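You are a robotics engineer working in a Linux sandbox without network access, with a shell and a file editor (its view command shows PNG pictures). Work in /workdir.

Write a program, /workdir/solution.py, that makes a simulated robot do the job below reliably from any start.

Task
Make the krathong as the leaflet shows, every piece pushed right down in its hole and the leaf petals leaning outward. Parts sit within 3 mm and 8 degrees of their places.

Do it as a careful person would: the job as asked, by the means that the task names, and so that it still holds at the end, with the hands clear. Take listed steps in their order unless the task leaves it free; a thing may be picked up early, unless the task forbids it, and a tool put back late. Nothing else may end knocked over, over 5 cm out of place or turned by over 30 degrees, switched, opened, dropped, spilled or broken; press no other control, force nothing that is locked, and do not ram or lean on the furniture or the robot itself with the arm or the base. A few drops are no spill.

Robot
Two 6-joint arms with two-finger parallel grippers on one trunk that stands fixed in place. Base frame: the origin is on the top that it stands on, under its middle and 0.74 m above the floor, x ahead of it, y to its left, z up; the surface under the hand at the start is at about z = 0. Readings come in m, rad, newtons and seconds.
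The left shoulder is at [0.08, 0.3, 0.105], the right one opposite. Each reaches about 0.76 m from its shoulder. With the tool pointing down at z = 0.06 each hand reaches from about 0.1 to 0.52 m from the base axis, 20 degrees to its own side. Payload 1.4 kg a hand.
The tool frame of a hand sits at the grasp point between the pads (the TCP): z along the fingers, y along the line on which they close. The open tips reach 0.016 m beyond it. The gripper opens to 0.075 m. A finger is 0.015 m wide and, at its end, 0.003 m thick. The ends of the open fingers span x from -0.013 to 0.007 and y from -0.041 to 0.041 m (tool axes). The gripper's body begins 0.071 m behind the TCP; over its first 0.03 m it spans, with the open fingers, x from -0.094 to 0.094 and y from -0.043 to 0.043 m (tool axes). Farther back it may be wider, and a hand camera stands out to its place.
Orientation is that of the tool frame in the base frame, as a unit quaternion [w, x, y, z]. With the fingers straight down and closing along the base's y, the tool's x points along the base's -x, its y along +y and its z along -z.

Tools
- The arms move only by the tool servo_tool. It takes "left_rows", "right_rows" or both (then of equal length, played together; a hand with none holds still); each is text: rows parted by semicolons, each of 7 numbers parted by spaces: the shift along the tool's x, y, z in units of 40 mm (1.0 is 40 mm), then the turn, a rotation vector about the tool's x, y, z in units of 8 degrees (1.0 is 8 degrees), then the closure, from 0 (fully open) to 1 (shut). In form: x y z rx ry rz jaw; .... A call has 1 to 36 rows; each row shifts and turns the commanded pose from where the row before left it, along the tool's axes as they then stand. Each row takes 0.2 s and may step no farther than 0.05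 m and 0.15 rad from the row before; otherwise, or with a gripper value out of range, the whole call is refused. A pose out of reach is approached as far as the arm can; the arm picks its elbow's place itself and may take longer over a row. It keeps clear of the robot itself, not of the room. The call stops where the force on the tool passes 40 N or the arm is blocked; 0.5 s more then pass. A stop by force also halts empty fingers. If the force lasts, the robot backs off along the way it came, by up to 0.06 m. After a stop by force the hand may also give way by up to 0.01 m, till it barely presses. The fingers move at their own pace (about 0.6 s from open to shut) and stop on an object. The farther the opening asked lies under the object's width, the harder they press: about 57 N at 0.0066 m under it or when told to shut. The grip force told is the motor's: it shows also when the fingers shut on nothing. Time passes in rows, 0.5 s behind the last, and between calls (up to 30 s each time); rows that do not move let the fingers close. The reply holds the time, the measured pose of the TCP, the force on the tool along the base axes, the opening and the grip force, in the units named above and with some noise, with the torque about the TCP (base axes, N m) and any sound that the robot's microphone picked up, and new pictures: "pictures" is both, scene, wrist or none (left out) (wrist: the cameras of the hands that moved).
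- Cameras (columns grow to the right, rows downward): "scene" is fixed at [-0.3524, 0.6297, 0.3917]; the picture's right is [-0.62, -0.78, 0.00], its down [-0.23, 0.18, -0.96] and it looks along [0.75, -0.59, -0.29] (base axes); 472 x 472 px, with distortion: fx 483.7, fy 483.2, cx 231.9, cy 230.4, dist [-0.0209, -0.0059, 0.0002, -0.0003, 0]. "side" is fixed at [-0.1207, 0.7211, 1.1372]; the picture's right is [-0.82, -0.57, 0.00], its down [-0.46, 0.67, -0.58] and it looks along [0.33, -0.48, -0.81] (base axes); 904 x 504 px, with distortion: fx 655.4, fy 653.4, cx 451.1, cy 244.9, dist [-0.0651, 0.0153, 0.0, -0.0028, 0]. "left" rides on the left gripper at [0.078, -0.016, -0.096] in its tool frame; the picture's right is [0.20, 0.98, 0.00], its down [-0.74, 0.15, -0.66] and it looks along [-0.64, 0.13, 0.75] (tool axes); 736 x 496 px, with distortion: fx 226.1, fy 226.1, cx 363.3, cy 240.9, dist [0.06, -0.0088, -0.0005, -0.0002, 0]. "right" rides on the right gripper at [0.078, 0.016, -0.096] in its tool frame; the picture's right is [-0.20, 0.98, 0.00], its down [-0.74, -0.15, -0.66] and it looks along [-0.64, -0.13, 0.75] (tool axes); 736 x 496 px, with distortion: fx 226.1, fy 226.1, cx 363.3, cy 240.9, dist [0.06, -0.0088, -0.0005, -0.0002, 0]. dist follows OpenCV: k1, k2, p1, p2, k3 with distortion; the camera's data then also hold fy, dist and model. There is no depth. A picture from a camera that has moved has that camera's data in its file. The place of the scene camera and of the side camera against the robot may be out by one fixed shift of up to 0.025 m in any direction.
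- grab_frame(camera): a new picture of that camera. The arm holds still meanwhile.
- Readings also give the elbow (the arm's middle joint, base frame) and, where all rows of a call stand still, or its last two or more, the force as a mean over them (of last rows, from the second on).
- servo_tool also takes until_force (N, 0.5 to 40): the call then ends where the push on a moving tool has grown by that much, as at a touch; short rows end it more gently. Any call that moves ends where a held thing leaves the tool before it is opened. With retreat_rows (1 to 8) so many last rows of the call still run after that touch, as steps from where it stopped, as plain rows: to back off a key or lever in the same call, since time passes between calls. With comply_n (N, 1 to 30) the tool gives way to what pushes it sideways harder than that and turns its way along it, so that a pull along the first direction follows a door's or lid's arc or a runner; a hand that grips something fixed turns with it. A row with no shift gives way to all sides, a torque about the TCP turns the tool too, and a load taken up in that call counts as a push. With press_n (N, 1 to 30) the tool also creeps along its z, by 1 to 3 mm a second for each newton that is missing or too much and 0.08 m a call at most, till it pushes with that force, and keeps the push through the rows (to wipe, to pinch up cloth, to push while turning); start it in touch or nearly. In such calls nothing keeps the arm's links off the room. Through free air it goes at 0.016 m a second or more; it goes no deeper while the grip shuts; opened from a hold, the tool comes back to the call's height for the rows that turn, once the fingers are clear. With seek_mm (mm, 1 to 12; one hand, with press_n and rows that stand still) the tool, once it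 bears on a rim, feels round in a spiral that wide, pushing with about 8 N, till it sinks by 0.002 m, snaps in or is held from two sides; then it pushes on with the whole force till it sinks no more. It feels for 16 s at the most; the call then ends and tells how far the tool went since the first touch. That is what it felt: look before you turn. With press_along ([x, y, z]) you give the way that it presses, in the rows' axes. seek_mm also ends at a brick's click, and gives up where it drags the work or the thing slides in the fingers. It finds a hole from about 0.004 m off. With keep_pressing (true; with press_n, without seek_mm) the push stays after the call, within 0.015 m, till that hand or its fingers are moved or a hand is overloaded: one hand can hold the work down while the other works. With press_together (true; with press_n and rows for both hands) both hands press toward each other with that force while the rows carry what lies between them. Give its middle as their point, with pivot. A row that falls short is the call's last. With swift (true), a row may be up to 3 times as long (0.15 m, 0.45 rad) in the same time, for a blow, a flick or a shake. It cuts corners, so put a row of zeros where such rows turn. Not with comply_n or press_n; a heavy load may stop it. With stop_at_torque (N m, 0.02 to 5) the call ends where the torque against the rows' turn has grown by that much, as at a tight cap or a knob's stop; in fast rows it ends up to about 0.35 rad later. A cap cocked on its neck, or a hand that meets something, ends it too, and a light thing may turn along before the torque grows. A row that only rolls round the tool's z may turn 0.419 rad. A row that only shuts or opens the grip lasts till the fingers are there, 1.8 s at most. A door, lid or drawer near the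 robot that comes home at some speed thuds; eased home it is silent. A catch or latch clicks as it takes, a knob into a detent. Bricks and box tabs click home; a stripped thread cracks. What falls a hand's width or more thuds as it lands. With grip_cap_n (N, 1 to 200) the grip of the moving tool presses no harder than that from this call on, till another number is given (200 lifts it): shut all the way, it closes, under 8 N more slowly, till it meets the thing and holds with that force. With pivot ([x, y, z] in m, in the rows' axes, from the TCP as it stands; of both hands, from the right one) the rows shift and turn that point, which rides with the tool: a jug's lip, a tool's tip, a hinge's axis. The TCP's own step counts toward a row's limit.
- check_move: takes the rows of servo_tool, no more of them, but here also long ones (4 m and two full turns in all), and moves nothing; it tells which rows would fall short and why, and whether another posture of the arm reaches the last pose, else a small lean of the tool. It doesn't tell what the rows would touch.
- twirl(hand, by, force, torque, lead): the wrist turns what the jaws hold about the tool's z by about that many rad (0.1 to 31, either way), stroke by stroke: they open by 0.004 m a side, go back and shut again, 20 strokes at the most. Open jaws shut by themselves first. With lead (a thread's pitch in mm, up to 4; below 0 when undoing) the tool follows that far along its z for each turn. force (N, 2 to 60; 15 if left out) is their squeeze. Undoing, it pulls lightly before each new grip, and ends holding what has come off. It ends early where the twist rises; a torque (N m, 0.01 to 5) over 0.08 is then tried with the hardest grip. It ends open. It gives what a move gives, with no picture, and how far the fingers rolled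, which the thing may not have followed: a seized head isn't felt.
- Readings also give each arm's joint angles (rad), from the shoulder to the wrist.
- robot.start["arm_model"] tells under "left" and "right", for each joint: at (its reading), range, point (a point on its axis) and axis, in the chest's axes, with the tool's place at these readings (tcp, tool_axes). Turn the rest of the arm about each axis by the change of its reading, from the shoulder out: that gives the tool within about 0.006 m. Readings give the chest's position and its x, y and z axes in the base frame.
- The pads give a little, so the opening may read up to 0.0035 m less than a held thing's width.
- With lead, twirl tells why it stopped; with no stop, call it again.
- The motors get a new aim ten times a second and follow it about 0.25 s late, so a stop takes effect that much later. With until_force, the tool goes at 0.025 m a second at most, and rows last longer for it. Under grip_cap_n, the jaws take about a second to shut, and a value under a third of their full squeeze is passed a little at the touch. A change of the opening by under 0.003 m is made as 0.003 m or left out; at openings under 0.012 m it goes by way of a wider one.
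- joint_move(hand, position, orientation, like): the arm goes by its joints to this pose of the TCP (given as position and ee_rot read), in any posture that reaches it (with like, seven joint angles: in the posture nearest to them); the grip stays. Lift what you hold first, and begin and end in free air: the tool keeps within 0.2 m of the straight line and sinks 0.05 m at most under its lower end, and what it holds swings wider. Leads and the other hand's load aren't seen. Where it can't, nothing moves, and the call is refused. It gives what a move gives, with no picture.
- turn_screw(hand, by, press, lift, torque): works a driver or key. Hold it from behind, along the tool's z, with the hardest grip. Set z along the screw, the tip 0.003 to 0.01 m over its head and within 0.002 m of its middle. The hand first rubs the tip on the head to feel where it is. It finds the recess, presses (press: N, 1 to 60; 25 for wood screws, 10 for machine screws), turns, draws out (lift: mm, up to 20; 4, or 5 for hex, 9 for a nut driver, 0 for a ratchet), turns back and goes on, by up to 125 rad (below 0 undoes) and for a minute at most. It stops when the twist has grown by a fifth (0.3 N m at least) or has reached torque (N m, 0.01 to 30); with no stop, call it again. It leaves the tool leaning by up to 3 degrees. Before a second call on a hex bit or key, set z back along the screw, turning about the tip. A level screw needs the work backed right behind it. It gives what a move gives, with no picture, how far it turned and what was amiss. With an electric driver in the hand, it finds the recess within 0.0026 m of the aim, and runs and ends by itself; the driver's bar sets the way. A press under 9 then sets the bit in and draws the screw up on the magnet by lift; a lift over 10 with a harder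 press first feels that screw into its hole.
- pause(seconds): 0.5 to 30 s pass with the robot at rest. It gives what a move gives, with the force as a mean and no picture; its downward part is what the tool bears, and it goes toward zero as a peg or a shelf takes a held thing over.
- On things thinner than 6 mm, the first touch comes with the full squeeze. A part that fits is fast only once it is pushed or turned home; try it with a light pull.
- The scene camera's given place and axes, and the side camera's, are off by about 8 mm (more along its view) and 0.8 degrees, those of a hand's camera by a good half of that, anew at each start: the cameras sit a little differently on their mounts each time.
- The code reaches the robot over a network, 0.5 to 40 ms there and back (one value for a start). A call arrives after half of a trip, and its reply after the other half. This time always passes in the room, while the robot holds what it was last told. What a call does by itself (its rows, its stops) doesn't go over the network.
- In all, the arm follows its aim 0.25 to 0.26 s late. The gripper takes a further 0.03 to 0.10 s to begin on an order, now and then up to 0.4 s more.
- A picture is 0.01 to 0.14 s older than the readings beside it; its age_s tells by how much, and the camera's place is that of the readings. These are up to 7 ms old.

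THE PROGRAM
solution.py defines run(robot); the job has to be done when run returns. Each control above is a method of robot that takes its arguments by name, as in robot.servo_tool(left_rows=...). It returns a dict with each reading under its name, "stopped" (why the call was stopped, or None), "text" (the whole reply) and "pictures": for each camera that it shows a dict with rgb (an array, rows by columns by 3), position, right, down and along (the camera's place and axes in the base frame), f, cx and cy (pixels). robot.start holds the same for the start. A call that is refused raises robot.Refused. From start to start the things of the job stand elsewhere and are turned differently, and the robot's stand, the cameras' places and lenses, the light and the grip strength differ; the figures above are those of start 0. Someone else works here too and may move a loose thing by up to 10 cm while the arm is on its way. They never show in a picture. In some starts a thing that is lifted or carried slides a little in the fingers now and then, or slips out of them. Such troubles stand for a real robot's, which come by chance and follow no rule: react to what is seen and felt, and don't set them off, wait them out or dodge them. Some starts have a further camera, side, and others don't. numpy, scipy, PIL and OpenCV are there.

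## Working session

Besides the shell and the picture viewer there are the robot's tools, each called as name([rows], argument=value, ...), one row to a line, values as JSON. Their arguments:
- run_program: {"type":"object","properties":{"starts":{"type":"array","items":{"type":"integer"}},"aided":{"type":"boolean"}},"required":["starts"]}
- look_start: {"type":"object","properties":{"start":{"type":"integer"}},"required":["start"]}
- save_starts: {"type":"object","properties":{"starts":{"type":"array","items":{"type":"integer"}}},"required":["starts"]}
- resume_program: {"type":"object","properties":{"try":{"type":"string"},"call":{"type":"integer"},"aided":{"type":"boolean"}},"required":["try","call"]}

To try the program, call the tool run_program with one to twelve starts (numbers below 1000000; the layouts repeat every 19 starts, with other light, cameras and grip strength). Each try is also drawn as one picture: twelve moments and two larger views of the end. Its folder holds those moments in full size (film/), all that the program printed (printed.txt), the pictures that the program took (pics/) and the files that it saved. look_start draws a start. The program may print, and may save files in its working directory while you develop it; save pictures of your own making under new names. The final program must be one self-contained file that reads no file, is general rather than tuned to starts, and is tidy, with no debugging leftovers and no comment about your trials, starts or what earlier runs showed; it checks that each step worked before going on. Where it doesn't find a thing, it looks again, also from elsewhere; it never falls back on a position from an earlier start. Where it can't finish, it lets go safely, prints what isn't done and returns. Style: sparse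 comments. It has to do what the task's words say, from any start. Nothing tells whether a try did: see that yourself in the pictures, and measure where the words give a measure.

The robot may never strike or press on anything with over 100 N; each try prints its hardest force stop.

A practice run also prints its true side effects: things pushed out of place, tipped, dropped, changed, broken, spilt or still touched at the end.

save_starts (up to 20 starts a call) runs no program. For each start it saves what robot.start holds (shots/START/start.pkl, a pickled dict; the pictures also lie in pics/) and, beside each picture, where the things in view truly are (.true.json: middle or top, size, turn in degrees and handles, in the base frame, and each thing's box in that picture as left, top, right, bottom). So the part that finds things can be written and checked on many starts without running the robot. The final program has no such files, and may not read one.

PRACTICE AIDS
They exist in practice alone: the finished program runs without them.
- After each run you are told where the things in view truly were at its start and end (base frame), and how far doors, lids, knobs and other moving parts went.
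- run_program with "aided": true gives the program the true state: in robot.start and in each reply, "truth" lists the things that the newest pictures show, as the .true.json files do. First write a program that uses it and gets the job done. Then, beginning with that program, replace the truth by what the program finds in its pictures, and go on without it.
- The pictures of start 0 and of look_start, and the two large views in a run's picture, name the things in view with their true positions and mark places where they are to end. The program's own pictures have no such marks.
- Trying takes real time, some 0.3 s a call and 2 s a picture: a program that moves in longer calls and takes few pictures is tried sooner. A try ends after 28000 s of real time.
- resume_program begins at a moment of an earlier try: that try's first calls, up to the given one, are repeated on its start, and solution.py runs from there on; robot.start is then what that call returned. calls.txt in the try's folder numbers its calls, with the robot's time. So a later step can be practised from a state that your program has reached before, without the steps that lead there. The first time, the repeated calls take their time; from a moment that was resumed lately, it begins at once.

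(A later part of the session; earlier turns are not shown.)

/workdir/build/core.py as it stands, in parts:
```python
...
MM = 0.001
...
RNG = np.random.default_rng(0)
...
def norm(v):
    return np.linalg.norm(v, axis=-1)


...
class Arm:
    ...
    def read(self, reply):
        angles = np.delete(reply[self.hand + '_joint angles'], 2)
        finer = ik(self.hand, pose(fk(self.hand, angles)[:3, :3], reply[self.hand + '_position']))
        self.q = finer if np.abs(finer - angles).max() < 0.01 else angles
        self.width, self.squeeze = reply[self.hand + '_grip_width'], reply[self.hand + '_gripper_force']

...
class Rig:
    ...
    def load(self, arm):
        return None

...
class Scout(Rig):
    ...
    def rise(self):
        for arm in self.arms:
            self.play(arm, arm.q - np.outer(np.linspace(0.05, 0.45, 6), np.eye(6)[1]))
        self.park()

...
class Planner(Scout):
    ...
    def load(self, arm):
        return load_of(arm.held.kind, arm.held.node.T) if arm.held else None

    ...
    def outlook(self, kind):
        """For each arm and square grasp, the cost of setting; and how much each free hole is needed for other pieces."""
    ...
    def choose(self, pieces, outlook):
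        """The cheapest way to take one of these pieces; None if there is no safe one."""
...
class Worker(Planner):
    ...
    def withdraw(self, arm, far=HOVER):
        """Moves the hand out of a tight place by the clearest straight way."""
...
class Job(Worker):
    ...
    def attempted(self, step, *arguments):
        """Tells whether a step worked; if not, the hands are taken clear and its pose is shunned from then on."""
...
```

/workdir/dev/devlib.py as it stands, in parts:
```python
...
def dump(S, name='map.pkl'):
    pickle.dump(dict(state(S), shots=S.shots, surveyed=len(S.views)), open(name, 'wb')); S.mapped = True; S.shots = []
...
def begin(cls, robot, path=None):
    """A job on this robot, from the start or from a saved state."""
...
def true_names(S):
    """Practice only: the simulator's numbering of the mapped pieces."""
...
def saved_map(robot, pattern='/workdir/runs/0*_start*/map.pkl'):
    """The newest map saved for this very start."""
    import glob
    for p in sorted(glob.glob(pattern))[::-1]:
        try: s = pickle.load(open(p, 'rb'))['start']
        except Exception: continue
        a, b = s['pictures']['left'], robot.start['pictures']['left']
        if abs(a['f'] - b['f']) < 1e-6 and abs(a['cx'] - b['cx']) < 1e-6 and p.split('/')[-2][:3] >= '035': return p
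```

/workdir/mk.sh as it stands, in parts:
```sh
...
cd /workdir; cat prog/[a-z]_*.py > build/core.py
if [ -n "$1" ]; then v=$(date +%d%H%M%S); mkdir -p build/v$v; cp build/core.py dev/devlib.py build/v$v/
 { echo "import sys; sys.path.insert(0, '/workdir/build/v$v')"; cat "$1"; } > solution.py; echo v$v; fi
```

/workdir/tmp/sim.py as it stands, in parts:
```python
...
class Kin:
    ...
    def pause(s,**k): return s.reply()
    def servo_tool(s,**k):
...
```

run_program(starts=[1,3,5,9,14])

```text
start 1: the program ran to its end; ended at 41 s after 29 calls; force stops 0; side effects: none; picture: runs/043_start1/film.png
truly, at the start (base frame, m): krathong base middle [0.36, -0.003, 0.02], turned -92.0 degrees; marigold flower middle [0.331, -0.378, 0.032], turned -66.0 degrees; marigold flower middle [0.197, -0.337, 0.023], turned 154.0 degrees; marigold flower middle [0.27, -0.385, 0.035], turned -90.0 degrees; globe amaranth flower middle [0.325, -0.158, 0.031], turned -146.0 degrees; globe amaranth flower middle [0.402, -0.448, 0.031], turned 93.0 degrees; globe amaranth flower middle [0.397, -0.266, 0.031], turned 49.0 degrees; folded leaf petal middle [0.213, 0.393, 0.014], turned 148.0 degrees; folded leaf petal middle [0.228, 0.296, 0.016], turned 40.0 degrees; folded leaf petal middle [0.277, 0.21, 0.056], turned -90.0 degrees; folded leaf petal middle [0.371, 0.452, 0.014], turned -59.0 degrees; folded leaf petal middle [0.394, 0.293, 0.016], turned -21.0 degrees; folded leaf petal middle [0.381, 0.139, 0.014], turned 149.0 degrees; folded leaf petal middle [0.481, 0.447, 0.016], turned -130.0 degrees; folded leaf petal middle [0.481, 0.303, 0.016], turned 4.0 degrees; folded leaf petal middle [0.441, 0.215, 0.033], turned 92.0 degrees
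truly, at the end (base frame, m): krathong base middle [0.36, -0.003, 0.02], turned -92.0 degrees; marigold flower middle [0.334, -0.377, 0.032], turned -65.0 degrees; marigold flower middle [0.197, -0.337, 0.023], turned 154.0 degrees; marigold flower middle [0.273, -0.384, 0.035], turned -90.0 degrees; globe amaranth flower middle [0.327, -0.157, 0.031], turned -146.0 degrees; globe amaranth flower middle [0.423, -0.485, 0.01], turned 168.0 degrees; globe amaranth flower middle [0.399, -0.265, 0.031], turned 49.0 degrees; folded leaf petal middle [0.213, 0.393, 0.014], turned 148.0 degrees; folded leaf petal middle [0.228, 0.296, 0.016], turned 40.0 degrees; folded leaf petal middle [0.277, 0.21, 0.056], turned -90.0 degrees; folded leaf petal middle [0.371, 0.452, 0.014], turned -59.0 degrees; folded leaf petal middle [0.394, 0.293, 0.016], turned -21.0 degrees; folded leaf petal middle [0.381, 0.139, 0.014], turned 149.0 degrees; folded leaf petal middle [0.481, 0.447, 0.016], turned -130.0 degrees; folded leaf petal middle [0.481, 0.303, 0.016], turned 4.0 degrees; folded leaf petal middle [0.441, 0.215, 0.033], turned 92.0 degrees
dict_values(['marigold2@[ 0.27 -0.4 ]', 'marigold1@[ 0.28 -0.28]', 'marigold3@[ 0.2  -0.47]', 'amaranth3@[ 0.3  -0.34]', 'amaranth1@[ 0.43 -0.24]', 'amaranth2@[ 0.33 -0.53]', 'petal3@[0.28 0.11]', 'petal2@[0.28 0.2 ]', 'petal6@[0.36 0.11]', 'petal5@[0.36 0.2 ]', 'petal1@[0.22 0.32]', 'petal7@[0.44 0.29]', 'petal8@[0.5 0.2]', 'petal4@[0.35 0.32]', 'petal9@[0.38 0.04]'])

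start 3: the program ran to its end; ended at 49 s after 36 calls; force stops 0; side effects: none; picture: runs/043_start3/film.png
truly, at the start (base frame, m): krathong base middle [0.232, -0.065, 0.02], turned 66.0 degrees; marigold flower middle [0.341, -0.334, 0.023], turned 54.0 degrees; marigold flower middle [0.177, -0.365, 0.028], turned -94.0 degrees; marigold flower middle [0.15, -0.437, 0.023], turned 73.0 degrees; globe amaranth flower middle [0.339, -0.233, 0.031], turned 174.0 degrees; globe amaranth flower middle [0.345, -0.485, 0.031], turned 32.0 degrees; globe amaranth flower middle [0.242, -0.293, 0.031], turned 170.0 degrees; folded leaf petal middle [0.131, 0.362, 0.004], turned 26.0 degrees; folded leaf petal middle [0.177, 0.234, 0.016], turned 159.0 degrees; folded leaf petal middle [0.195, 0.084, 0.012], turned 48.0 degrees; folded leaf petal middle [0.353, 0.291, 0.023], turned -151.0 degrees; folded leaf petal middle [0.25, 0.233, 0.027], turned 90.0 degrees; folded leaf petal middle [0.287, 0.059, 0.008], turned 161.0 degrees; folded leaf petal middle [0.332, 0.26, 0.028], turned 102.0 degrees; folded leaf petal middle [0.43, 0.237, 0.016], turned -10.0 degrees; folded leaf petal middle [0.421, 0.164, 0.026], turned -98.0 degrees
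truly, at the end (base frame, m): krathong base middle [0.232, -0.065, 0.02], turned 66.0 degrees; marigold flower middle [0.38, -0.299, 0.023], turned 58.0 degrees; marigold flower middle [0.215, -0.326, 0.028], turned -96.0 degrees; marigold flower middle [0.15, -0.437, 0.023], turned 73.0 degrees; globe amaranth flower middle [0.397, -0.271, 0.022], turned -98.0 degrees; globe amaranth flower middle [0.26, -0.526, 0.013], turned 162.0 degrees; globe amaranth flower middle [0.312, -0.256, 0.019], turned 0.0 degrees; folded leaf petal middle [0.131, 0.362, 0.004], turned 26.0 degrees; folded leaf petal middle [0.177, 0.234, 0.016], turned 159.0 degrees; folded leaf petal middle [0.195, 0.084, 0.012], turned 48.0 degrees; folded leaf petal middle [0.353, 0.291, 0.023], turned -151.0 degrees; folded leaf petal middle [0.25, 0.233, 0.027], turned 90.0 degrees; folded leaf petal middle [0.287, 0.059, 0.008], turned 161.0 degrees; folded leaf petal middle [0.332, 0.26, 0.028], turned 102.0 degrees; folded leaf petal middle [0.43, 0.237, 0.016], turned -10.0 degrees; folded leaf petal middle [0.423, 0.164, 0.025], turned -98.0 degrees
dict_values(['marigold2@[ 0.27 -0.4 ]', 'marigold1@[ 0.28 -0.28]', 'marigold3@[ 0.2  -0.47]', 'amaranth3@[ 0.3  -0.34]', 'amaranth1@[ 0.43 -0.24]', 'amaranth2@[ 0.33 -0.53]', 'petal3@[0.28 0.11]', 'petal2@[0.28 0.2 ]', 'petal6@[0.36 0.11]', 'petal5@[0.36 0.2 ]', 'petal1@[0.22 0.32]', 'petal7@[0.44 0.29]', 'petal8@[0.5 0.2]', 'petal4@[0.35 0.32]', 'petal9@[0.38 0.04]'])

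start 5: the program ran to its end; ended at 44 s after 35 calls; force stops 0; side effects: none; picture: runs/043_start5/film.png
truly, at the start (base frame, m): krathong base middle [0.278, -0.095, 0.02], turned -97.0 degrees; marigold flower middle [0.321, -0.561, 0.023], turned -98.0 degrees; marigold flower middle [0.124, -0.399, 0.023], turned -39.0 degrees; marigold flower middle [0.151, -0.499, 0.014], turned -21.0 degrees; globe amaranth flower middle [0.396, -0.303, 0.031], turned 76.0 degrees; globe amaranth flower middle [0.296, -0.256, 0.031], turned 96.0 degrees; globe amaranth flower middle [0.403, -0.424, 0.031], turned 104.0 degrees; folded leaf petal middle [0.181, 0.376, 0.004], turned 65.0 degrees; folded leaf petal middle [0.277, 0.195, 0.056], turned -90.0 degrees; folded leaf petal middle [0.277, 0.11, 0.056], turned -90.0 degrees; folded leaf petal middle [0.428, 0.356, 0.012], turned 46.0 degrees; folded leaf petal middle [0.389, 0.25, 0.025], turned 132.0 degrees; folded leaf petal middle [0.362, 0.11, 0.056], turned -90.0 degrees; folded leaf petal middle [0.48, 0.348, 0.016], turned -131.0 degrees; folded leaf petal middle [0.482, 0.196, 0.016], turned -14.0 degrees; folded leaf petal middle [0.447, 0.11, 0.056], turned -90.0 degrees
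truly, at the end (base frame, m): krathong base middle [0.278, -0.095, 0.02], turned -97.0 degrees; marigold flower middle [0.321, -0.561, 0.023], turned -98.0 degrees; marigold flower middle [0.124, -0.399, 0.023], turned -39.0 degrees; marigold flower middle [0.151, -0.499, 0.014], turned -21.0 degrees; globe amaranth flower middle [0.396, -0.303, 0.031], turned 76.0 degrees; globe amaranth flower middle [0.296, -0.256, 0.031], turned 96.0 degrees; globe amaranth flower middle [0.403, -0.424, 0.031], turned 104.0 degrees; folded leaf petal middle [0.181, 0.376, 0.004], turned 65.0 degrees; folded leaf petal middle [0.277, 0.195, 0.056], turned -90.0 degrees; folded leaf petal middle [0.277, 0.11, 0.056], turned -90.0 degrees; folded leaf petal middle [0.428, 0.356, 0.012], turned 46.0 degrees; folded leaf petal middle [0.389, 0.25, 0.025], turned 132.0 degrees; folded leaf petal middle [0.362, 0.11, 0.056], turned -90.0 degrees; folded leaf petal middle [0.48, 0.348, 0.016], turned -131.0 degrees; folded leaf petal middle [0.482, 0.196, 0.016], turned -14.0 degrees; folded leaf petal middle [0.447, 0.11, 0.056], turned -90.0 degrees
dict_values(['marigold2@[ 0.27 -0.4 ]', 'marigold1@[ 0.28 -0.28]', 'marigold3@[ 0.2  -0.47]', 'amaranth3@[ 0.3  -0.34]', 'amaranth1@[ 0.43 -0.24]', 'amaranth2@[ 0.33 -0.53]', 'petal3@[0.28 0.11]', 'petal2@[0.28 0.2 ]', 'petal6@[0.36 0.11]', 'petal5@[0.36 0.2 ]', 'petal1@[0.22 0.32]', 'petal7@[0.44 0.29]', 'petal8@[0.5 0.2]', 'petal4@[0.35 0.32]', 'petal9@[0.38 0.04]'])

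start 9: the program ran to its end; ended at 801 s after 849 calls; force stops 0; side effects: kr amaranth3 broken; picture: runs/043_start9/film.png
truly, at the start (base frame, m): krathong base middle [0.355, -0.105, 0.02], turned -90.0 degrees; marigold flower middle [0.283, -0.277, 0.032], turned 169.0 degrees; marigold flower middle [0.27, -0.405, 0.035], turned -90.0 degrees; marigold flower middle [0.195, -0.472, 0.023], turned 48.0 degrees; globe amaranth flower middle [0.43, -0.242, 0.022], turned 45.0 degrees; globe amaranth flower middle [0.328, -0.533, 0.031], turned -89.0 degrees; globe amaranth flower middle [0.299, -0.338, 0.031], turned -83.0 degrees; folded leaf petal middle [0.221, 0.318, 0.016], turned -3.0 degrees; folded leaf petal middle [0.277, 0.195, 0.056], turned -90.0 degrees; folded leaf petal middle [0.277, 0.11, 0.056], turned -90.0 degrees; folded leaf petal middle [0.347, 0.32, 0.056], turned -131.0 degrees; folded leaf petal middle [0.362, 0.195, 0.056], turned -90.0 degrees; folded leaf petal middle [0.362, 0.11, 0.056], turned -90.0 degrees; folded leaf petal middle [0.438, 0.291, 0.033], turned -115.0 degrees; folded leaf petal middle [0.503, 0.201, 0.013], turned -146.0 degrees; folded leaf petal middle [0.384, 0.039, 0.014], turned 154.0 degrees
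truly, at the end (base frame, m): krathong base middle [0.355, -0.105, 0.02], turned -90.0 degrees; marigold flower middle [0.283, -0.277, 0.032], turned 169.0 degrees; marigold flower middle [0.27, -0.404, 0.035], turned -84.0 degrees; marigold flower middle [0.195, -0.472, 0.023], turned 48.0 degrees; globe amaranth flower middle [0.455, -0.221, 0.017], turned -151.0 degrees; globe amaranth flower middle [0.312, -0.599, 0.01], turned -35.0 degrees; globe amaranth flower middle [0.299, -0.339, 0.031], turned -77.0 degrees; folded leaf petal middle [0.221, 0.318, 0.016], turned -3.0 degrees; folded leaf petal middle [0.277, 0.195, 0.056], turned -90.0 degrees; folded leaf petal middle [0.277, 0.11, 0.056], turned -90.0 degrees; folded leaf petal middle [0.347, 0.32, 0.056], turned -131.0 degrees; folded leaf petal middle [0.362, 0.195, 0.056], turned -90.0 degrees; folded leaf petal middle [0.362, 0.11, 0.056], turned -90.0 degrees; folded leaf petal middle [0.438, 0.291, 0.033], turned -115.0 degrees; folded leaf petal middle [0.503, 0.201, 0.013], turned -146.0 degrees; folded leaf petal middle [0.384, 0.039, 0.014], turned 154.0 degrees
dict_values(['marigold2@[ 0.27 -0.4 ]', 'marigold1@[ 0.28 -0.28]', 'marigold3@[ 0.2  -0.47]', 'amaranth3@[ 0.3  -0.34]', 'amaranth1@[ 0.43 -0.24]', 'amaranth2@[ 0.33 -0.53]', 'petal3@[0.28 0.11]', 'petal2@[0.28 0.2 ]', 'petal6@[0.36 0.11]', 'petal5@[0.36 0.2 ]', 'petal1@[0.22 0.32]', 'petal7@[0.44 0.29]', 'petal8@[0.5 0.2]', 'petal4@[0.35 0.32]', 'petal9@[0.38 0.04]'])

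start 14: the program ran to its end; ended at 42 s after 28 calls; force stops 0; side effects: none; picture: runs/043_start14/film.png
truly, at the start (base frame, m): krathong base middle [0.335, 0.081, 0.02], turned 101.0 degrees; marigold flower middle [0.388, -0.145, 0.032], turned -69.0 degrees; marigold flower middle [0.27, -0.205, 0.035], turned -90.0 degrees; marigold flower middle [0.123, -0.267, 0.014], turned 127.0 degrees; globe amaranth flower middle [0.374, -0.081, 0.031], turned 169.0 degrees; globe amaranth flower middle [0.472, -0.269, 0.031], turned -6.0 degrees; globe amaranth flower middle [0.389, -0.195, 0.019], turned 44.0 degrees; folded leaf petal middle [0.208, 0.526, 0.013], turned -8.0 degrees; folded leaf petal middle [0.134, 0.417, 0.004], turned 80.0 degrees; folded leaf petal middle [0.262, 0.238, 0.013], turned -159.0 degrees; folded leaf petal middle [0.41, 0.46, 0.027], turned -90.0 degrees; folded leaf petal middle [0.362, 0.395, 0.056], turned -90.0 degrees; folded leaf petal middle [0.362, 0.31, 0.056], turned -90.0 degrees; folded leaf petal middle [0.435, 0.549, 0.015], turned 81.0 degrees; folded leaf petal middle [0.447, 0.395, 0.056], turned -90.0 degrees; folded leaf petal middle [0.447, 0.31, 0.056], turned -90.0 degrees
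truly, at the end (base frame, m): krathong base middle [0.335, 0.081, 0.02], turned 101.0 degrees; marigold flower middle [0.388, -0.145, 0.032], turned -69.0 degrees; marigold flower middle [0.27, -0.205, 0.035], turned -90.0 degrees; marigold flower middle [0.123, -0.267, 0.014], turned 127.0 degrees; globe amaranth flower middle [0.374, -0.081, 0.031], turned 169.0 degrees; globe amaranth flower middle [0.472, -0.27, 0.031], turned -6.0 degrees; globe amaranth flower middle [0.389, -0.195, 0.019], turned 44.0 degrees; folded leaf petal middle [0.208, 0.526, 0.013], turned -8.0 degrees; folded leaf petal middle [0.134, 0.417, 0.004], turned 80.0 degrees; folded leaf petal middle [0.262, 0.238, 0.013], turned -159.0 degrees; folded leaf petal middle [0.41, 0.46, 0.027], turned -90.0 degrees; folded leaf petal middle [0.362, 0.395, 0.056], turned -90.0 degrees; folded leaf petal middle [0.362, 0.31, 0.056], turned -90.0 degrees; folded leaf petal middle [0.435, 0.549, 0.015], turned 81.0 degrees; folded leaf petal middle [0.447, 0.395, 0.056], turned -90.0 degrees; folded leaf petal middle [0.447, 0.31, 0.056], turned -90.0 degrees
dict_values(['marigold2@[ 0.27 -0.4 ]', 'marigold1@[ 0.28 -0.28]', 'marigold3@[ 0.2  -0.47]', 'amaranth3@[ 0.3  -0.34]', 'amaranth1@[ 0.43 -0.24]', 'amaranth2@[ 0.33 -0.53]', 'petal3@[0.28 0.11]', 'petal2@[0.28 0.2 ]', 'petal6@[0.36 0.11]', 'petal5@[0.36 0.2 ]', 'petal1@[0.22 0.32]', 'petal7@[0.44 0.29]', 'petal8@[0.5 0.2]', 'petal4@[0.35 0.32]', 'petal9@[0.38 0.04]'])
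```

```bash
cd /workdir && python3 - <<'E'
import re
s=open('dev/devlib.py').read()
s=s.replace("if abs(a['f'] - b['f']) < 1e-6 and abs(a['cx'] - b['cx']) < 1e-6 and p.split('/')[-2][:3] >= '035': return p","if np.abs(cv2.blur(a['rgb'], (9, 9)).astype(float) - cv2.blur(b['rgb'], (9, 9))).mean() < 1.5 and p.split('/')[-2][:3] >= '035': return p\n    raise SystemExit('no map of this start')")
open('dev/devlib.py','w').write(s)
E
cat > tmp/li.py <<'E'
import pickle,glob,sys,numpy as np,itertools
for d in sorted(glob.glob('/workdir/runs/%s_start*/light.pkl'%sys.argv[1])):
    for kind,c,L in pickle.load(open(d,'rb')):
        print(d[14:25],kind,c.round(2))
        for n,g in itertools.groupby(L,key=lambda p:p[1][0]):
            g=list(g); w=np.array([p[2][1] for p in g]); f=np.array([(p[1][2]+p[2][2])/2 for p in g]); t=np.array([p[1][3] for p in g])
            odd=[(k,p) for k,p in enumerate(g) if p[1][3]>np.median(t)+.55 or abs(p[1][1]-np.median(w))>.9 or abs(p[2][1]-np.median(w))>.9 or p[1][2]>4]
            print('  %.1f x%d w %.1f+-%.1f f %.1f+-%.1f t %.1f'%(n,len(g),w.mean(),w.std(),f.mean(),f.std(),np.median(t)),'f:',' '.join('%.1f'%x for x in f[::4]) if len(g)>3 else '',*['| #%d %.1f/%.1f@%.1f>%.1f/%.1f'%(k,p[1][1],p[1][2],p[1][3],p[2][1],p[2][2]) for k,p in odd[:6]])
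E
python3 tmp/li.py 043; python3 - <<'E'
import pickle,cv2,numpy as np
M={n:pickle.load(open('/workdir/runs/036_start%d/map.pkl'%n,'rb'))['start']['pictures']['left']['rgb'] for n in (1,3,5,9,14)}
for n in M:
    b=pickle.load(open('/workdir/shots/%d/start.pkl'%n,'rb'))['pictures']['left']['rgb']
    print(n,[round(np.abs(cv2.blur(a,(9,9)).astype(float)-cv2.blur(b,(9,9))).mean(),2) for a in M.values()])
E
```

```text
043_start9/ amaranth [ 0.3  -0.34  0.03]
  26.4 x1 w 26.0+-0.0 f 0.0+-0.0 t 1.2 f: 
  25.4 x1 w 25.1+-0.0 f 0.6+-0.0 t 0.9 f: 
  24.4 x1 w 24.2+-0.0 f 0.8+-0.0 t 0.9 f: 
  23.4 x36 w 23.8+-0.1 f 0.1+-0.2 t 0.9 f: 1.1 0.1 0.1 0.1 0.1 0.1 0.1 0.1 0.1 | #2 23.8/0.1@1.6>23.8/0.0
  22.4 x25 w 22.9+-0.0 f 0.1+-0.0 t 0.9 f: 0.1 0.1 0.2 0.1 0.0 0.1 0.1
043_start9/ amaranth [ 0.43 -0.24  0.02]
  26.4 x1 w 26.8+-0.0 f 0.1+-0.0 t 0.7 f: 
  25.4 x1 w 25.7+-0.0 f 0.0+-0.0 t 0.7 f: 
  24.4 x1 w 24.9+-0.0 f 0.3+-0.0 t 5.5 f: 
  23.4 x36 w 22.9+-0.5 f 0.5+-0.9 t 0.9 f: 2.5 1.0 2.1 0.0 0.1 0.1 0.1 0.1 0.0 | #0 21.8/2.4@1.1>21.8/2.6 | #1 21.6/2.4@1.1>21.6/2.2 | #2 21.8/1.9@0.9>21.8/1.9 | #3 22.0/2.0@0.9>22.0/2.3 | #7 21.8/1.9@0.8>21.8/2.3 | #8 22.0/2.5@0.8>22.0/1.8
  22.4 x25 w 22.0+-0.0 f 0.1+-0.0 t 0.9 f: 0.1 0.0 0.1 0.1 0.0 0.1 0.1
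043_start9/ amaranth [ 0.33 -0.53  0.03]
  26.4 x1 w 26.2+-0.0 f 0.1+-0.0 t 0.7 f: 
  25.4 x1 w 25.1+-0.0 f 0.1+-0.0 t 0.7 f: 
  24.4 x1 w 24.2+-0.0 f 0.2+-0.0 t 0.9 f: 
  23.4 x1 w 23.3+-0.0 f 0.7+-0.0 t 0.9 f: 
  22.4 x36 w 22.5+-0.5 f 0.6+-1.0 t 0.9 f: 1.4 2.2 1.5 0.1 0.0 0.1 0.1 0.1 0.1 | #1 21.6/2.5@0.9>21.6/1.9 | #2 21.3/2.5@0.8>21.6/2.2 | #3 21.3/1.4@0.9>21.3/2.5 | #4 21.8/2.4@0.9>21.8/2.1 | #5 21.8/1.7@1.0>21.8/2.0 | #6 21.6/2.8@0.9>21.6/2.9
  21.4 x25 w 21.8+-0.0 f 0.0+-0.0 t 0.9 f: 0.0 0.1 0.1 0.0 0.1 0.1 0.0
043_start9/ marigold [ 0.27 -0.4   0.04]
  37.4 x1 w 37.6+-0.0 f 0.1+-0.0 t 0.9 f: 
  36.4 x1 w 36.7+-0.0 f 0.1+-0.0 t 1.0 f: 
  35.4 x1 w 36.3+-0.0 f 0.1+-0.0 t 1.7 f: 
  34.4 x36 w 33.8+-0.6 f 1.3+-0.4 t 1.0 f: 1.6 0.8 0.8 1.6 0.8 0.9 1.1 1.1 1.1 | #2 33.0/2.4@0.9>33.0/1.7 | #6 33.0/1.4@1.0>33.0/1.3 | #14 33.0/1.9@1.0>33.0/1.9 | #15 33.0/1.8@1.2>33.0/1.1 | #18 33.0/1.9@1.0>33.0/1.5 | #23 33.0/1.5@0.8>33.0/1.0
  33.4 x25 w 32.6+-0.4 f 2.0+-0.4 t 0.9 f: 1.1 1.8 2.4 2.0 2.2 2.3 2.3 | #6 33.4/1.8@1.2>33.7/1.1 | #18 33.7/1.0@0.9>33.7/1.4
1 [np.float64(0.0), np.float64(42.35), np.float64(34.01), np.float64(36.6), np.float64(37.07)]
3 [np.float64(42.35), np.float64(0.0), np.float64(38.22), np.float64(42.53), np.float64(42.93)]
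5 [np.float64(34.01), np.float64(38.22), np.float64(0.0), np.float64(22.28), np.float64(34.91)]
9 [np.float64(36.6), np.float64(42.53), np.float64(22.28), np.float64(0.0), np.float64(37.67)]
14 [np.float64(37.07), np.float64(42.93), np.float64(34.91), np.float64(37.67), np.float64(0.0)]
```

```bash
cd /workdir && cat > dev/light.py <<'E'
from devlib import *
from core import *
class Dev(Tracer, Job):
    rec = []; count = 0
    def raw(self, arm, widths, **k):
        r = self.robot.servo_tool(**{arm.hand + '_rows': ';'.join('0 0 0 0 0 0 %.5f' % (1 - w / 75) for w in widths)}, **k)
        arm.read(r); arm.asked = widths[-1] * MM; dt = r['time_s'] - getattr(self, 't', 0); self.t = r['time_s']
        return (widths[-1], arm.width * 1e3, arm.squeeze, dt, bool(r['stopped']))
    def close(self, arm, piece):
        while self.count < 60:
            w0 = float(RNG.choice(self.W0)); L = [self.raw(arm, [w0 + 4], grip_cap_n=200), self.raw(arm, [w0])]
            L.append(self.raw(arm, [self.ask], grip_cap_n=1))
            if arm.squeeze > 4: arm.read(self.robot.pause(seconds=.5)); L.append((-1, arm.width * 1e3, arm.squeeze, 0, False))
            a = arm.width * 1e3 - arm.squeeze / 5.3 + 1.4
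            L += [self.raw(arm, [a]), self.raw(arm, [a])]
            self.rec.append((self.name, self.ask, L)); self.count += 1; pickle.dump(self.rec, open('light.pkl', 'wb'))
            if min(l[1] for l in L) < 18.2 or self.ask and L[-1][2] < .3 and L[-2][2] < .3 and L[-1][1] < 22.3: break
        self.raw(arm, [40], grip_cap_n=200); return False
def run(robot):
    S = begin(Dev, robot, saved_map(robot)); S.rise(); kind = 'amaranth'; names = true_names(S)[1]
    for n, piece in enumerate([p for p in S.loose if p.kind == kind and p.sure]):
        S.count, S.name, S.ask, S.W0 = 0, names[piece], 21 * (n == 1), (31, 32, 33, 34, 35, 36)
        for again in range(4):
            if again:
                old = set(S.loose) - {piece}; S.attempted(S.look_closer, piece.centre, .1)
                piece = next((p for p in S.loose if p.kind == kind and p.sure and (p not in old and min([norm(p.centre - o.centre) for o in old if o.kind == kind] + [1]) > .02) and norm(p.centre - piece.centre) < .1), None)
                if piece is None: break
            plan = S.choose([piece], S.outlook(kind))
            if not plan or plan.risk > 4: break
            S.attempted(S.pick, plan); S.failed = []
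            with contextlib.suppress(Setback): S.withdraw(plan.arm)
            if S.count >= 60: break
        print(S.name, S.ask, S.count)
E
./mk.sh dev/light.py
```

```text
v31034024
```

run_program(starts=[1,3,5,14,16])

```text
start 1: the program ran to its end; ended at 1121 s after 1028 calls; force stops 0; side effects: kr amaranth1 broken; kr amaranth2 broken; kr amaranth3 broken; picture: runs/044_start1/film.png
truly, at the start (base frame, m): krathong base middle [0.36, -0.003, 0.02], turned -92.0 degrees; marigold flower middle [0.331, -0.378, 0.032], turned -66.0 degrees; marigold flower middle [0.197, -0.337, 0.023], turned 154.0 degrees; marigold flower middle [0.27, -0.385, 0.035], turned -90.0 degrees; globe amaranth flower middle [0.325, -0.158, 0.031], turned -146.0 degrees; globe amaranth flower middle [0.402, -0.448, 0.031], turned 93.0 degrees; globe amaranth flower middle [0.397, -0.266, 0.031], turned 49.0 degrees; folded leaf petal middle [0.213, 0.393, 0.014], turned 148.0 degrees; folded leaf petal middle [0.228, 0.296, 0.016], turned 40.0 degrees; folded leaf petal middle [0.277, 0.21, 0.056], turned -90.0 degrees; folded leaf petal middle [0.371, 0.452, 0.014], turned -59.0 degrees; folded leaf petal middle [0.394, 0.293, 0.016], turned -21.0 degrees; folded leaf petal middle [0.381, 0.139, 0.014], turned 149.0 degrees; folded leaf petal middle [0.481, 0.447, 0.016], turned -130.0 degrees; folded leaf petal middle [0.481, 0.303, 0.016], turned 4.0 degrees; folded leaf petal middle [0.441, 0.215, 0.033], turned 92.0 degrees
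truly, at the end (base frame, m): krathong base middle [0.36, -0.003, 0.02], turned -92.0 degrees; marigold flower middle [0.331, -0.378, 0.032], turned -66.0 degrees; marigold flower middle [0.197, -0.337, 0.023], turned 154.0 degrees; marigold flower middle [0.27, -0.385, 0.035], turned -90.0 degrees; globe amaranth flower middle [0.401, -0.142, 0.008], turned 84.0 degrees; globe amaranth flower middle [0.392, -0.453, 0.02], turned -102.0 degrees; globe amaranth flower middle [0.394, -0.269, 0.021], turned 104.0 degrees; folded leaf petal middle [0.213, 0.393, 0.014], turned 148.0 degrees; folded leaf petal middle [0.228, 0.296, 0.016], turned 40.0 degrees; folded leaf petal middle [0.277, 0.21, 0.056], turned -90.0 degrees; folded leaf petal middle [0.371, 0.452, 0.014], turned -59.0 degrees; folded leaf petal middle [0.394, 0.293, 0.016], turned -21.0 degrees; folded leaf petal middle [0.381, 0.139, 0.014], turned 149.0 degrees; folded leaf petal middle [0.481, 0.447, 0.016], turned -130.0 degrees; folded leaf petal middle [0.481, 0.303, 0.016], turned 4.0 degrees; folded leaf petal middle [0.441, 0.215, 0.033], turned 92.0 degrees
amaranth1@[ 0.32 -0.16] 0 46
amaranth3@[ 0.4  -0.27] 21 50
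amaranth2@[ 0.4  -0.45] 0 35

start 3: the program ran to its end; ended at 797 s after 701 calls; force stops 0; side effects: kr amaranth1 broken; kr amaranth2 broken; kr amaranth3 broken; picture: runs/044_start3/film.png
truly, at the start (base frame, m): krathong base middle [0.232, -0.065, 0.02], turned 66.0 degrees; marigold flower middle [0.341, -0.334, 0.023], turned 54.0 degrees; marigold flower middle [0.177, -0.365, 0.028], turned -94.0 degrees; marigold flower middle [0.15, -0.437, 0.023], turned 73.0 degrees; globe amaranth flower middle [0.339, -0.233, 0.031], turned 174.0 degrees; globe amaranth flower middle [0.345, -0.485, 0.031], turned 32.0 degrees; globe amaranth flower middle [0.242, -0.293, 0.031], turned 170.0 degrees; folded leaf petal middle [0.131, 0.362, 0.004], turned 26.0 degrees; folded leaf petal middle [0.177, 0.234, 0.016], turned 159.0 degrees; folded leaf petal middle [0.195, 0.084, 0.012], turned 48.0 degrees; folded leaf petal middle [0.353, 0.291, 0.023], turned -151.0 degrees; folded leaf petal middle [0.25, 0.233, 0.027], turned 90.0 degrees; folded leaf petal middle [0.287, 0.059, 0.008], turned 161.0 degrees; folded leaf petal middle [0.332, 0.26, 0.028], turned 102.0 degrees; folded leaf petal middle [0.43, 0.237, 0.016], turned -10.0 degrees; folded leaf petal middle [0.421, 0.164, 0.026], turned -98.0 degrees
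truly, at the end (base frame, m): krathong base middle [0.232, -0.065, 0.02], turned 66.0 degrees; marigold flower middle [0.346, -0.334, 0.023], turned 55.0 degrees; marigold flower middle [0.182, -0.367, 0.028], turned -93.0 degrees; marigold flower middle [0.15, -0.437, 0.023], turned 73.0 degrees; globe amaranth flower middle [0.346, -0.234, 0.02], turned 129.0 degrees; globe amaranth flower middle [0.373, -0.477, 0.019], turned 14.0 degrees; globe amaranth flower middle [0.269, -0.368, 0.021], turned 9.0 degrees; folded leaf petal middle [0.131, 0.362, 0.004], turned 26.0 degrees; folded leaf petal middle [0.177, 0.234, 0.016], turned 159.0 degrees; folded leaf petal middle [0.195, 0.084, 0.012], turned 48.0 degrees; folded leaf petal middle [0.353, 0.291, 0.023], turned -151.0 degrees; folded leaf petal middle [0.25, 0.233, 0.027], turned 90.0 degrees; folded leaf petal middle [0.287, 0.059, 0.008], turned 161.0 degrees; folded leaf petal middle [0.332, 0.26, 0.028], turned 102.0 degrees; folded leaf petal middle [0.43, 0.237, 0.016], turned -10.0 degrees; folded leaf petal middle [0.421, 0.164, 0.026], turned -98.0 degrees
amaranth1@[ 0.34 -0.23] 0 60
amaranth3@[ 0.24 -0.29] 21 19
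amaranth2@[ 0.34 -0.48] 0 11

start 5: the program ran to its end; ended at 1275 s after 1189 calls; force stops 0; side effects: kr amaranth1 broken; kr amaranth2 broken; picture: runs/044_start5/film.png
truly, at the start (base frame, m): krathong base middle [0.278, -0.095, 0.02], turned -97.0 degrees; marigold flower middle [0.321, -0.561, 0.023], turned -98.0 degrees; marigold flower middle [0.124, -0.399, 0.023], turned -39.0 degrees; marigold flower middle [0.151, -0.499, 0.014], turned -21.0 degrees; globe amaranth flower middle [0.396, -0.303, 0.031], turned 76.0 degrees; globe amaranth flower middle [0.296, -0.256, 0.031], turned 96.0 degrees; globe amaranth flower middle [0.403, -0.424, 0.031], turned 104.0 degrees; folded leaf petal middle [0.181, 0.376, 0.004], turned 65.0 degrees; folded leaf petal middle [0.277, 0.195, 0.056], turned -90.0 degrees; folded leaf petal middle [0.277, 0.11, 0.056], turned -90.0 degrees; folded leaf petal middle [0.428, 0.356, 0.012], turned 46.0 degrees; folded leaf petal middle [0.389, 0.25, 0.025], turned 132.0 degrees; folded leaf petal middle [0.362, 0.11, 0.056], turned -90.0 degrees; folded leaf petal middle [0.48, 0.348, 0.016], turned -131.0 degrees; folded leaf petal middle [0.482, 0.196, 0.016], turned -14.0 degrees; folded leaf petal middle [0.447, 0.11, 0.056], turned -90.0 degrees
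truly, at the end (base frame, m): krathong base middle [0.278, -0.094, 0.02], turned -96.0 degrees; marigold flower middle [0.321, -0.561, 0.023], turned -98.0 degrees; marigold flower middle [0.124, -0.399, 0.023], turned -39.0 degrees; marigold flower middle [0.151, -0.499, 0.014], turned -21.0 degrees; globe amaranth flower middle [0.4, -0.278, 0.019], turned 46.0 degrees; globe amaranth flower middle [0.374, -0.17, 0.011], turned 91.0 degrees; globe amaranth flower middle [0.406, -0.512, 0.021], turned 24.0 degrees; folded leaf petal middle [0.181, 0.376, 0.004], turned 65.0 degrees; folded leaf petal middle [0.277, 0.195, 0.056], turned -90.0 degrees; folded leaf petal middle [0.277, 0.11, 0.056], turned -90.0 degrees; folded leaf petal middle [0.428, 0.356, 0.012], turned 46.0 degrees; folded leaf petal middle [0.389, 0.25, 0.025], turned 132.0 degrees; folded leaf petal middle [0.362, 0.11, 0.056], turned -90.0 degrees; folded leaf petal middle [0.48, 0.348, 0.016], turned -131.0 degrees; folded leaf petal middle [0.482, 0.196, 0.016], turned -14.0 degrees; folded leaf petal middle [0.447, 0.11, 0.056], turned -90.0 degrees
amaranth2@[ 0.3  -0.26] 0 41
amaranth1@[ 0.4 -0.3] 21 60
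amaranth3@[ 0.4  -0.42] 0 60

start 14: the program ran to its end; ended at 486 s after 440 calls; force stops 0; side effects: kr amaranth1 broken; picture: runs/044_start14/film.png
truly, at the start (base frame, m): krathong base middle [0.335, 0.081, 0.02], turned 101.0 degrees; marigold flower middle [0.388, -0.145, 0.032], turned -69.0 degrees; marigold flower middle [0.27, -0.205, 0.035], turned -90.0 degrees; marigold flower middle [0.123, -0.267, 0.014], turned 127.0 degrees; globe amaranth flower middle [0.374, -0.081, 0.031], turned 169.0 degrees; globe amaranth flower middle [0.472, -0.269, 0.031], turned -6.0 degrees; globe amaranth flower middle [0.389, -0.195, 0.019], turned 44.0 degrees; folded leaf petal middle [0.208, 0.526, 0.013], turned -8.0 degrees; folded leaf petal middle [0.134, 0.417, 0.004], turned 80.0 degrees; folded leaf petal middle [0.262, 0.238, 0.013], turned -159.0 degrees; folded leaf petal middle [0.41, 0.46, 0.027], turned -90.0 degrees; folded leaf petal middle [0.362, 0.395, 0.056], turned -90.0 degrees; folded leaf petal middle [0.362, 0.31, 0.056], turned -90.0 degrees; folded leaf petal middle [0.435, 0.549, 0.015], turned 81.0 degrees; folded leaf petal middle [0.447, 0.395, 0.056], turned -90.0 degrees; folded leaf petal middle [0.447, 0.31, 0.056], turned -90.0 degrees
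truly, at the end (base frame, m): krathong base middle [0.335, 0.081, 0.02], turned 101.0 degrees; marigold flower middle [0.39, -0.146, 0.032], turned -69.0 degrees; marigold flower middle [0.272, -0.207, 0.035], turned -90.0 degrees; marigold flower middle [0.123, -0.267, 0.014], turned 127.0 degrees; globe amaranth flower middle [0.373, -0.087, 0.03], turned 162.0 degrees; globe amaranth flower middle [0.473, -0.289, 0.022], turned -23.0 degrees; globe amaranth flower middle [0.39, -0.198, 0.019], turned 41.0 degrees; folded leaf petal middle [0.208, 0.526, 0.013], turned -8.0 degrees; folded leaf petal middle [0.134, 0.417, 0.004], turned 80.0 degrees; folded leaf petal middle [0.262, 0.238, 0.013], turned -159.0 degrees; folded leaf petal middle [0.41, 0.46, 0.027], turned -90.0 degrees; folded leaf petal middle [0.362, 0.395, 0.056], turned -90.0 degrees; folded leaf petal middle [0.362, 0.31, 0.056], turned -90.0 degrees; folded leaf petal middle [0.435, 0.549, 0.015], turned 81.0 degrees; folded leaf petal middle [0.447, 0.395, 0.056], turned -90.0 degrees; folded leaf petal middle [0.447, 0.31, 0.056], turned -90.0 degrees
amaranth1@[ 0.37 -0.08] 0 4
amaranth3@[ 0.39 -0.2 ] 21 60
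amaranth2@[ 0.47 -0.27] 0 2

start 16: the program ran to its end; ended at 345 s after 265 calls; force stops 0; side effects: kr amaranth2 broken; picture: runs/044_start16/film.png
truly, at the start (base frame, m): krathong base middle [0.315, -0.129, 0.02], turned -1.0 degrees; marigold flower middle [0.365, -0.536, 0.032], turned -15.0 degrees; marigold flower middle [0.114, -0.439, 0.023], turned -45.0 degrees; marigold flower middle [0.135, -0.507, 0.014], turned -164.0 degrees; globe amaranth flower middle [0.46, -0.164, 0.022], turned -117.0 degrees; globe amaranth flower middle [0.397, -0.436, 0.031], turned -162.0 degrees; globe amaranth flower middle [0.462, -0.545, 0.031], turned -8.0 degrees; folded leaf petal middle [0.226, 0.311, 0.02], turned -67.0 degrees; folded leaf petal middle [0.184, 0.145, 0.005], turned 165.0 degrees; folded leaf petal middle [0.273, 0.107, 0.056], turned -90.0 degrees; folded leaf petal middle [0.384, 0.334, 0.016], turned -158.0 degrees; folded leaf petal middle [0.368, 0.215, 0.032], turned 90.0 degrees; folded leaf petal middle [0.338, 0.042, 0.019], turned 158.0 degrees; folded leaf petal middle [0.507, 0.309, 0.01], turned -83.0 degrees; folded leaf petal middle [0.443, 0.192, 0.056], turned -90.0 degrees; folded leaf petal middle [0.446, -0.004, 0.004], turned -172.0 degrees
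truly, at the end (base frame, m): krathong base middle [0.315, -0.129, 0.02], turned -1.0 degrees; marigold flower middle [0.365, -0.536, 0.032], turned -15.0 degrees; marigold flower middle [0.114, -0.439, 0.023], turned -45.0 degrees; marigold flower middle [0.135, -0.507, 0.014], turned -164.0 degrees; globe amaranth flower middle [0.412, -0.186, 0.01], turned 96.0 degrees; globe amaranth flower middle [0.397, -0.43, 0.019], turned -142.0 degrees; globe amaranth flower middle [0.375, -0.614, 0.01], turned -63.0 degrees; folded leaf petal middle [0.226, 0.311, 0.02], turned -67.0 degrees; folded leaf petal middle [0.184, 0.145, 0.005], turned 165.0 degrees; folded leaf petal middle [0.273, 0.107, 0.056], turned -90.0 degrees; folded leaf petal middle [0.384, 0.334, 0.016], turned -158.0 degrees; folded leaf petal middle [0.368, 0.215, 0.032], turned 90.0 degrees; folded leaf petal middle [0.338, 0.042, 0.019], turned 158.0 degrees; folded leaf petal middle [0.507, 0.309, 0.01], turned -83.0 degrees; folded leaf petal middle [0.443, 0.192, 0.056], turned -90.0 degrees; folded leaf petal middle [0.446, -0.004, 0.004], turned -172.0 degrees
amaranth1@[ 0.46 -0.16] 0 2
amaranth2@[ 0.4  -0.44] 21 15
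amaranth3@[ 0.46 -0.55] 0 1
```

```bash
cd /workdir; python3 - <<'E'
import pickle,glob,numpy as np,itertools
for d in sorted(glob.glob('/workdir/runs/044_start*/light.pkl')):
    R=pickle.load(open(d,'rb'))
    for name,g in itertools.groupby(R,key=lambda r:r[0]):
        g=list(g); print(d[14:25],name[:9],'ask',g[0][1],len(g))
        for k,(_,ask,L) in enumerate(g):
            m=min(l[1] for l in L[2:])
            if m<19.6 or L[2][3]>1.75 or k==len(g)-1 and len(g)<60:
                print('   #%d w0 %.1f t%.1f'%(k,L[1][1],L[2][3]),' '.join('%.1f/%.1f'%(l[1],l[2]) for l in L[2:]))
E
```

```text
044_start1/ amaranth1 ask 0 46
   #5 w0 36.0 t1.9 23.0/1.0 23.0/1.6 23.0/0.8
   #8 w0 33.5 t2.5 0.0/2.3 0.0/1.8 0.0/1.8
   #20 w0 33.3 t1.9 20.0/3.8 20.3/4.2 20.3/3.6
   #25 w0 34.5 t1.8 21.0/3.1 21.0/3.5 21.0/3.6
   #43 w0 36.0 t2.1 20.3/6.2 20.0/5.0 20.0/4.9 20.0/4.9
   #44 w0 31.0 t1.7 19.8/7.6 19.5/4.8 19.5/5.0 19.5/4.7
   #45 w0 33.5 t1.9 19.0/5.2 16.5/3.8 17.5/0.1 17.5/0.0
044_start1/ amaranth3 ask 21 50
   #3 w0 35.2 t1.5 19.2/0.0 19.2/0.0 19.2/0.1
   #20 w0 33.5 t1.9 22.2/2.0 23.5/0.9 23.2/0.9
   #22 w0 36.5 t2.1 21.3/12.1 21.0/10.0 20.0/4.8 20.0/3.9
   #24 w0 30.7 t2.0 23.0/1.3 23.0/1.0 23.0/1.2
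   #25 w0 31.0 t1.8 20.5/3.5 20.5/4.0 20.5/3.2
   #26 w0 31.5 t1.9 20.8/3.9 20.8/2.9 20.8/2.9
   #33 w0 33.8 t2.1 19.5/4.9 19.5/5.5 19.5/5.2 19.5/5.1
   #49 w0 30.5 t1.8 14.5/19.5 21.0/0.2 21.0/0.1 21.0/0.1
044_start1/ amaranth2 ask 0 35
   #1 w0 33.5 t2.5 0.0/0.6 0.0/0.3 0.0/0.3
   #20 w0 32.3 t2.1 20.0/13.1 19.0/5.4 19.0/4.8 19.0/4.8
   #24 w0 33.3 t1.9 19.2/5.3 19.0/4.8 19.0/5.0 19.0/5.1
   #31 w0 31.8 t1.2 22.5/14.1 17.5/8.6 18.5/4.4 18.5/4.3
   #34 w0 30.7 t1.7 19.5/5.8 17.5/5.8 21.0/1.9 20.8/1.2
044_start14 amaranth1 ask 0 4
   #3 w0 32.6 t1.9 19.0/17.4 16.5/15.4 16.3/7.0 16.5/6.3
044_start14 amaranth3 ask 21 60
   #14 w0 31.8 t1.9 20.6/5.9 20.6/6.1 20.6/6.1 20.6/6.0
   #46 w0 34.8 t2.1 20.6/5.7 20.6/5.6 20.6/5.7 20.6/5.8
   #59 w0 33.8 t1.9 20.7/6.1 20.6/5.8 20.6/5.9 20.6/5.8
044_start14 amaranth2 ask 0 2
   #1 w0 34.8 t2.7 4.4/0.7 4.9/1.0 4.9/0.9
044_start16 amaranth1 ask 0 2
   #1 w0 35.4 t2.7 0.0/2.6 0.0/2.0 0.0/2.0
044_start16 amaranth2 ask 21 15
   #12 w0 33.6 t2.1 15.4/9.2 21.2/0.0 21.2/0.0 21.2/0.1
   #13 w0 34.0 t1.4 19.3/0.7 19.1/0.6 19.1/0.8
   #14 w0 35.2 t1.3 20.2/0.0 20.2/0.0 20.2/0.0
044_start16 amaranth3 ask 0 1
   #0 w0 33.1 t1.4 23.5/1.7 23.5/0.9 23.5/1.5
044_start3/ amaranth1 ask 0 60
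   #33 w0 32.3 t1.9 19.8/7.5 17.2/2.6 17.8/4.9 17.5/5.6
   #43 w0 36.3 t2.0 20.5/3.2 20.5/3.5 20.5/3.6
   #51 w0 33.7 t1.9 20.1/15.5 18.5/5.9 21.5/1.1 21.5/0.8
   #59 w0 34.7 t2.0 18.5/13.5 17.5/1.9 20.8/1.2 20.8/0.4
044_start3/ amaranth3 ask 21 19
   #18 w0 30.7 t1.8 20.1/4.8 21.5/0.0 21.5/0.1 21.5/0.1
044_start3/ amaranth2 ask 0 11
   #1 w0 33.7 t1.9 19.8/12.9 16.5/13.8 15.8/2.6 14.9/13.0
   #2 w0 35.0 t1.9 20.5/1.3 20.5/0.9 20.5/0.6
   #7 w0 36.3 t1.9 21.5/0.7 21.5/0.6 21.5/0.4
   #8 w0 31.4 t1.5 18.8/1.9 18.8/1.1 18.8/1.2
   #9 w0 31.7 t1.8 18.2/0.5 18.2/0.6 18.2/0.2
   #10 w0 36.0 t2.3 12.2/0.2 12.2/0.5 12.2/0.9
044_start5/ amaranth2 ask 0 41
   #11 w0 36.3 t1.8 21.9/2.3 21.9/2.0 21.9/2.4
   #12 w0 32.7 t1.6 20.9/7.1 19.3/4.3 19.3/4.5 19.3/4.6
   #27 w0 33.8 t1.9 20.7/7.9 20.0/4.6 20.0/4.9 20.0/4.7
   #30 w0 35.2 t1.8 20.5/0.7 20.5/1.1 20.5/1.2
   #31 w0 35.4 t1.5 19.8/1.1 19.6/0.6 19.6/0.7
   #32 w0 30.6 t1.3 12.9/0.7 12.9/0.5 12.9/0.3
   #40 w0 32.4 t1.9 19.1/6.8 17.0/11.2 17.5/6.0 17.5/5.5
044_start5/ amaranth1 ask 21 60
   #7 w0 33.4 t2.1 20.7/4.3 20.7/4.4 20.7/4.5 20.7/4.4
   #12 w0 33.8 t1.9 20.9/4.8 20.7/4.5 20.7/4.5 20.7/4.5
   #17 w0 34.7 t2.1 21.2/4.3 21.2/3.6 21.2/4.1 21.2/3.9
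   #18 w0 36.1 t2.1 20.9/5.0 20.9/4.3 20.9/4.0 20.9/4.3
   #24 w0 34.3 t2.0 20.7/4.4 20.7/4.6 20.7/4.5 20.7/4.4
   #25 w0 31.7 t1.9 20.9/4.3 20.9/4.3 20.9/4.4 20.9/4.6
   #26 w0 34.0 t2.1 20.9/4.3 20.7/4.9 20.7/4.5 20.7/5.3
   #41 w0 34.5 t2.1 20.7/4.1 20.7/5.1 20.7/4.0 20.7/4.6
   #48 w0 31.3 t1.9 14.5/18.6 20.9/0.1 20.9/0.0 20.9/0.0
   #49 w0 33.8 t2.0 20.2/4.5 20.2/5.0 20.2/5.1 20.2/5.3
   #54 w0 33.6 t2.0 20.7/14.4 21.4/2.9 21.4/2.3 21.4/3.0
044_start5/ amaranth3 ask 0 60
   #2 w0 36.6 t2.7 0.0/0.1 0.0/0.2 0.0/0.1
   #8 w0 34.3 t1.8 20.5/4.5 20.5/5.1 20.5/4.8 20.5/5.1
   #9 w0 34.5 t1.8 20.7/4.2 20.7/4.3 20.7/4.2 20.7/4.9
   #12 w0 34.0 t1.9 20.2/4.3 20.2/5.0 20.2/4.8 20.2/4.4
   #13 w0 33.4 t1.8 20.5/4.8 20.5/5.2 20.5/4.8 20.5/4.5
   #22 w0 35.9 t2.1 20.7/3.9 20.7/4.1 20.7/4.5
   #24 w0 34.0 t1.9 20.2/4.9 20.5/5.7 20.5/4.9 20.5/5.0
   #29 w0 32.9 t1.8 20.2/4.7 20.2/5.6 20.2/4.8 20.2/5.1
   #41 w0 31.3 t1.7 19.8/18.0 17.9/5.1 21.2/1.1 21.2/0.6
   #45 w0 36.1 t1.8 21.2/1.0 21.2/1.1 21.2/1.2
   #54 w0 35.4 t1.8 20.0/2.5 20.0/2.6 20.0/3.0
   #55 w0 35.0 t1.8 20.2/2.0 20.2/1.8 20.2/2.0
   #56 w0 35.2 t2.1 18.4/4.6 18.6/5.1 18.6/5.0 18.6/4.1
   #58 w0 32.0 t1.9 18.2/5.0 18.2/5.6 18.2/5.0 18.2/5.0
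   #59 w0 31.3 t2.0 18.4/4.4 18.4/4.7 18.4/4.4 18.4/4.3
```

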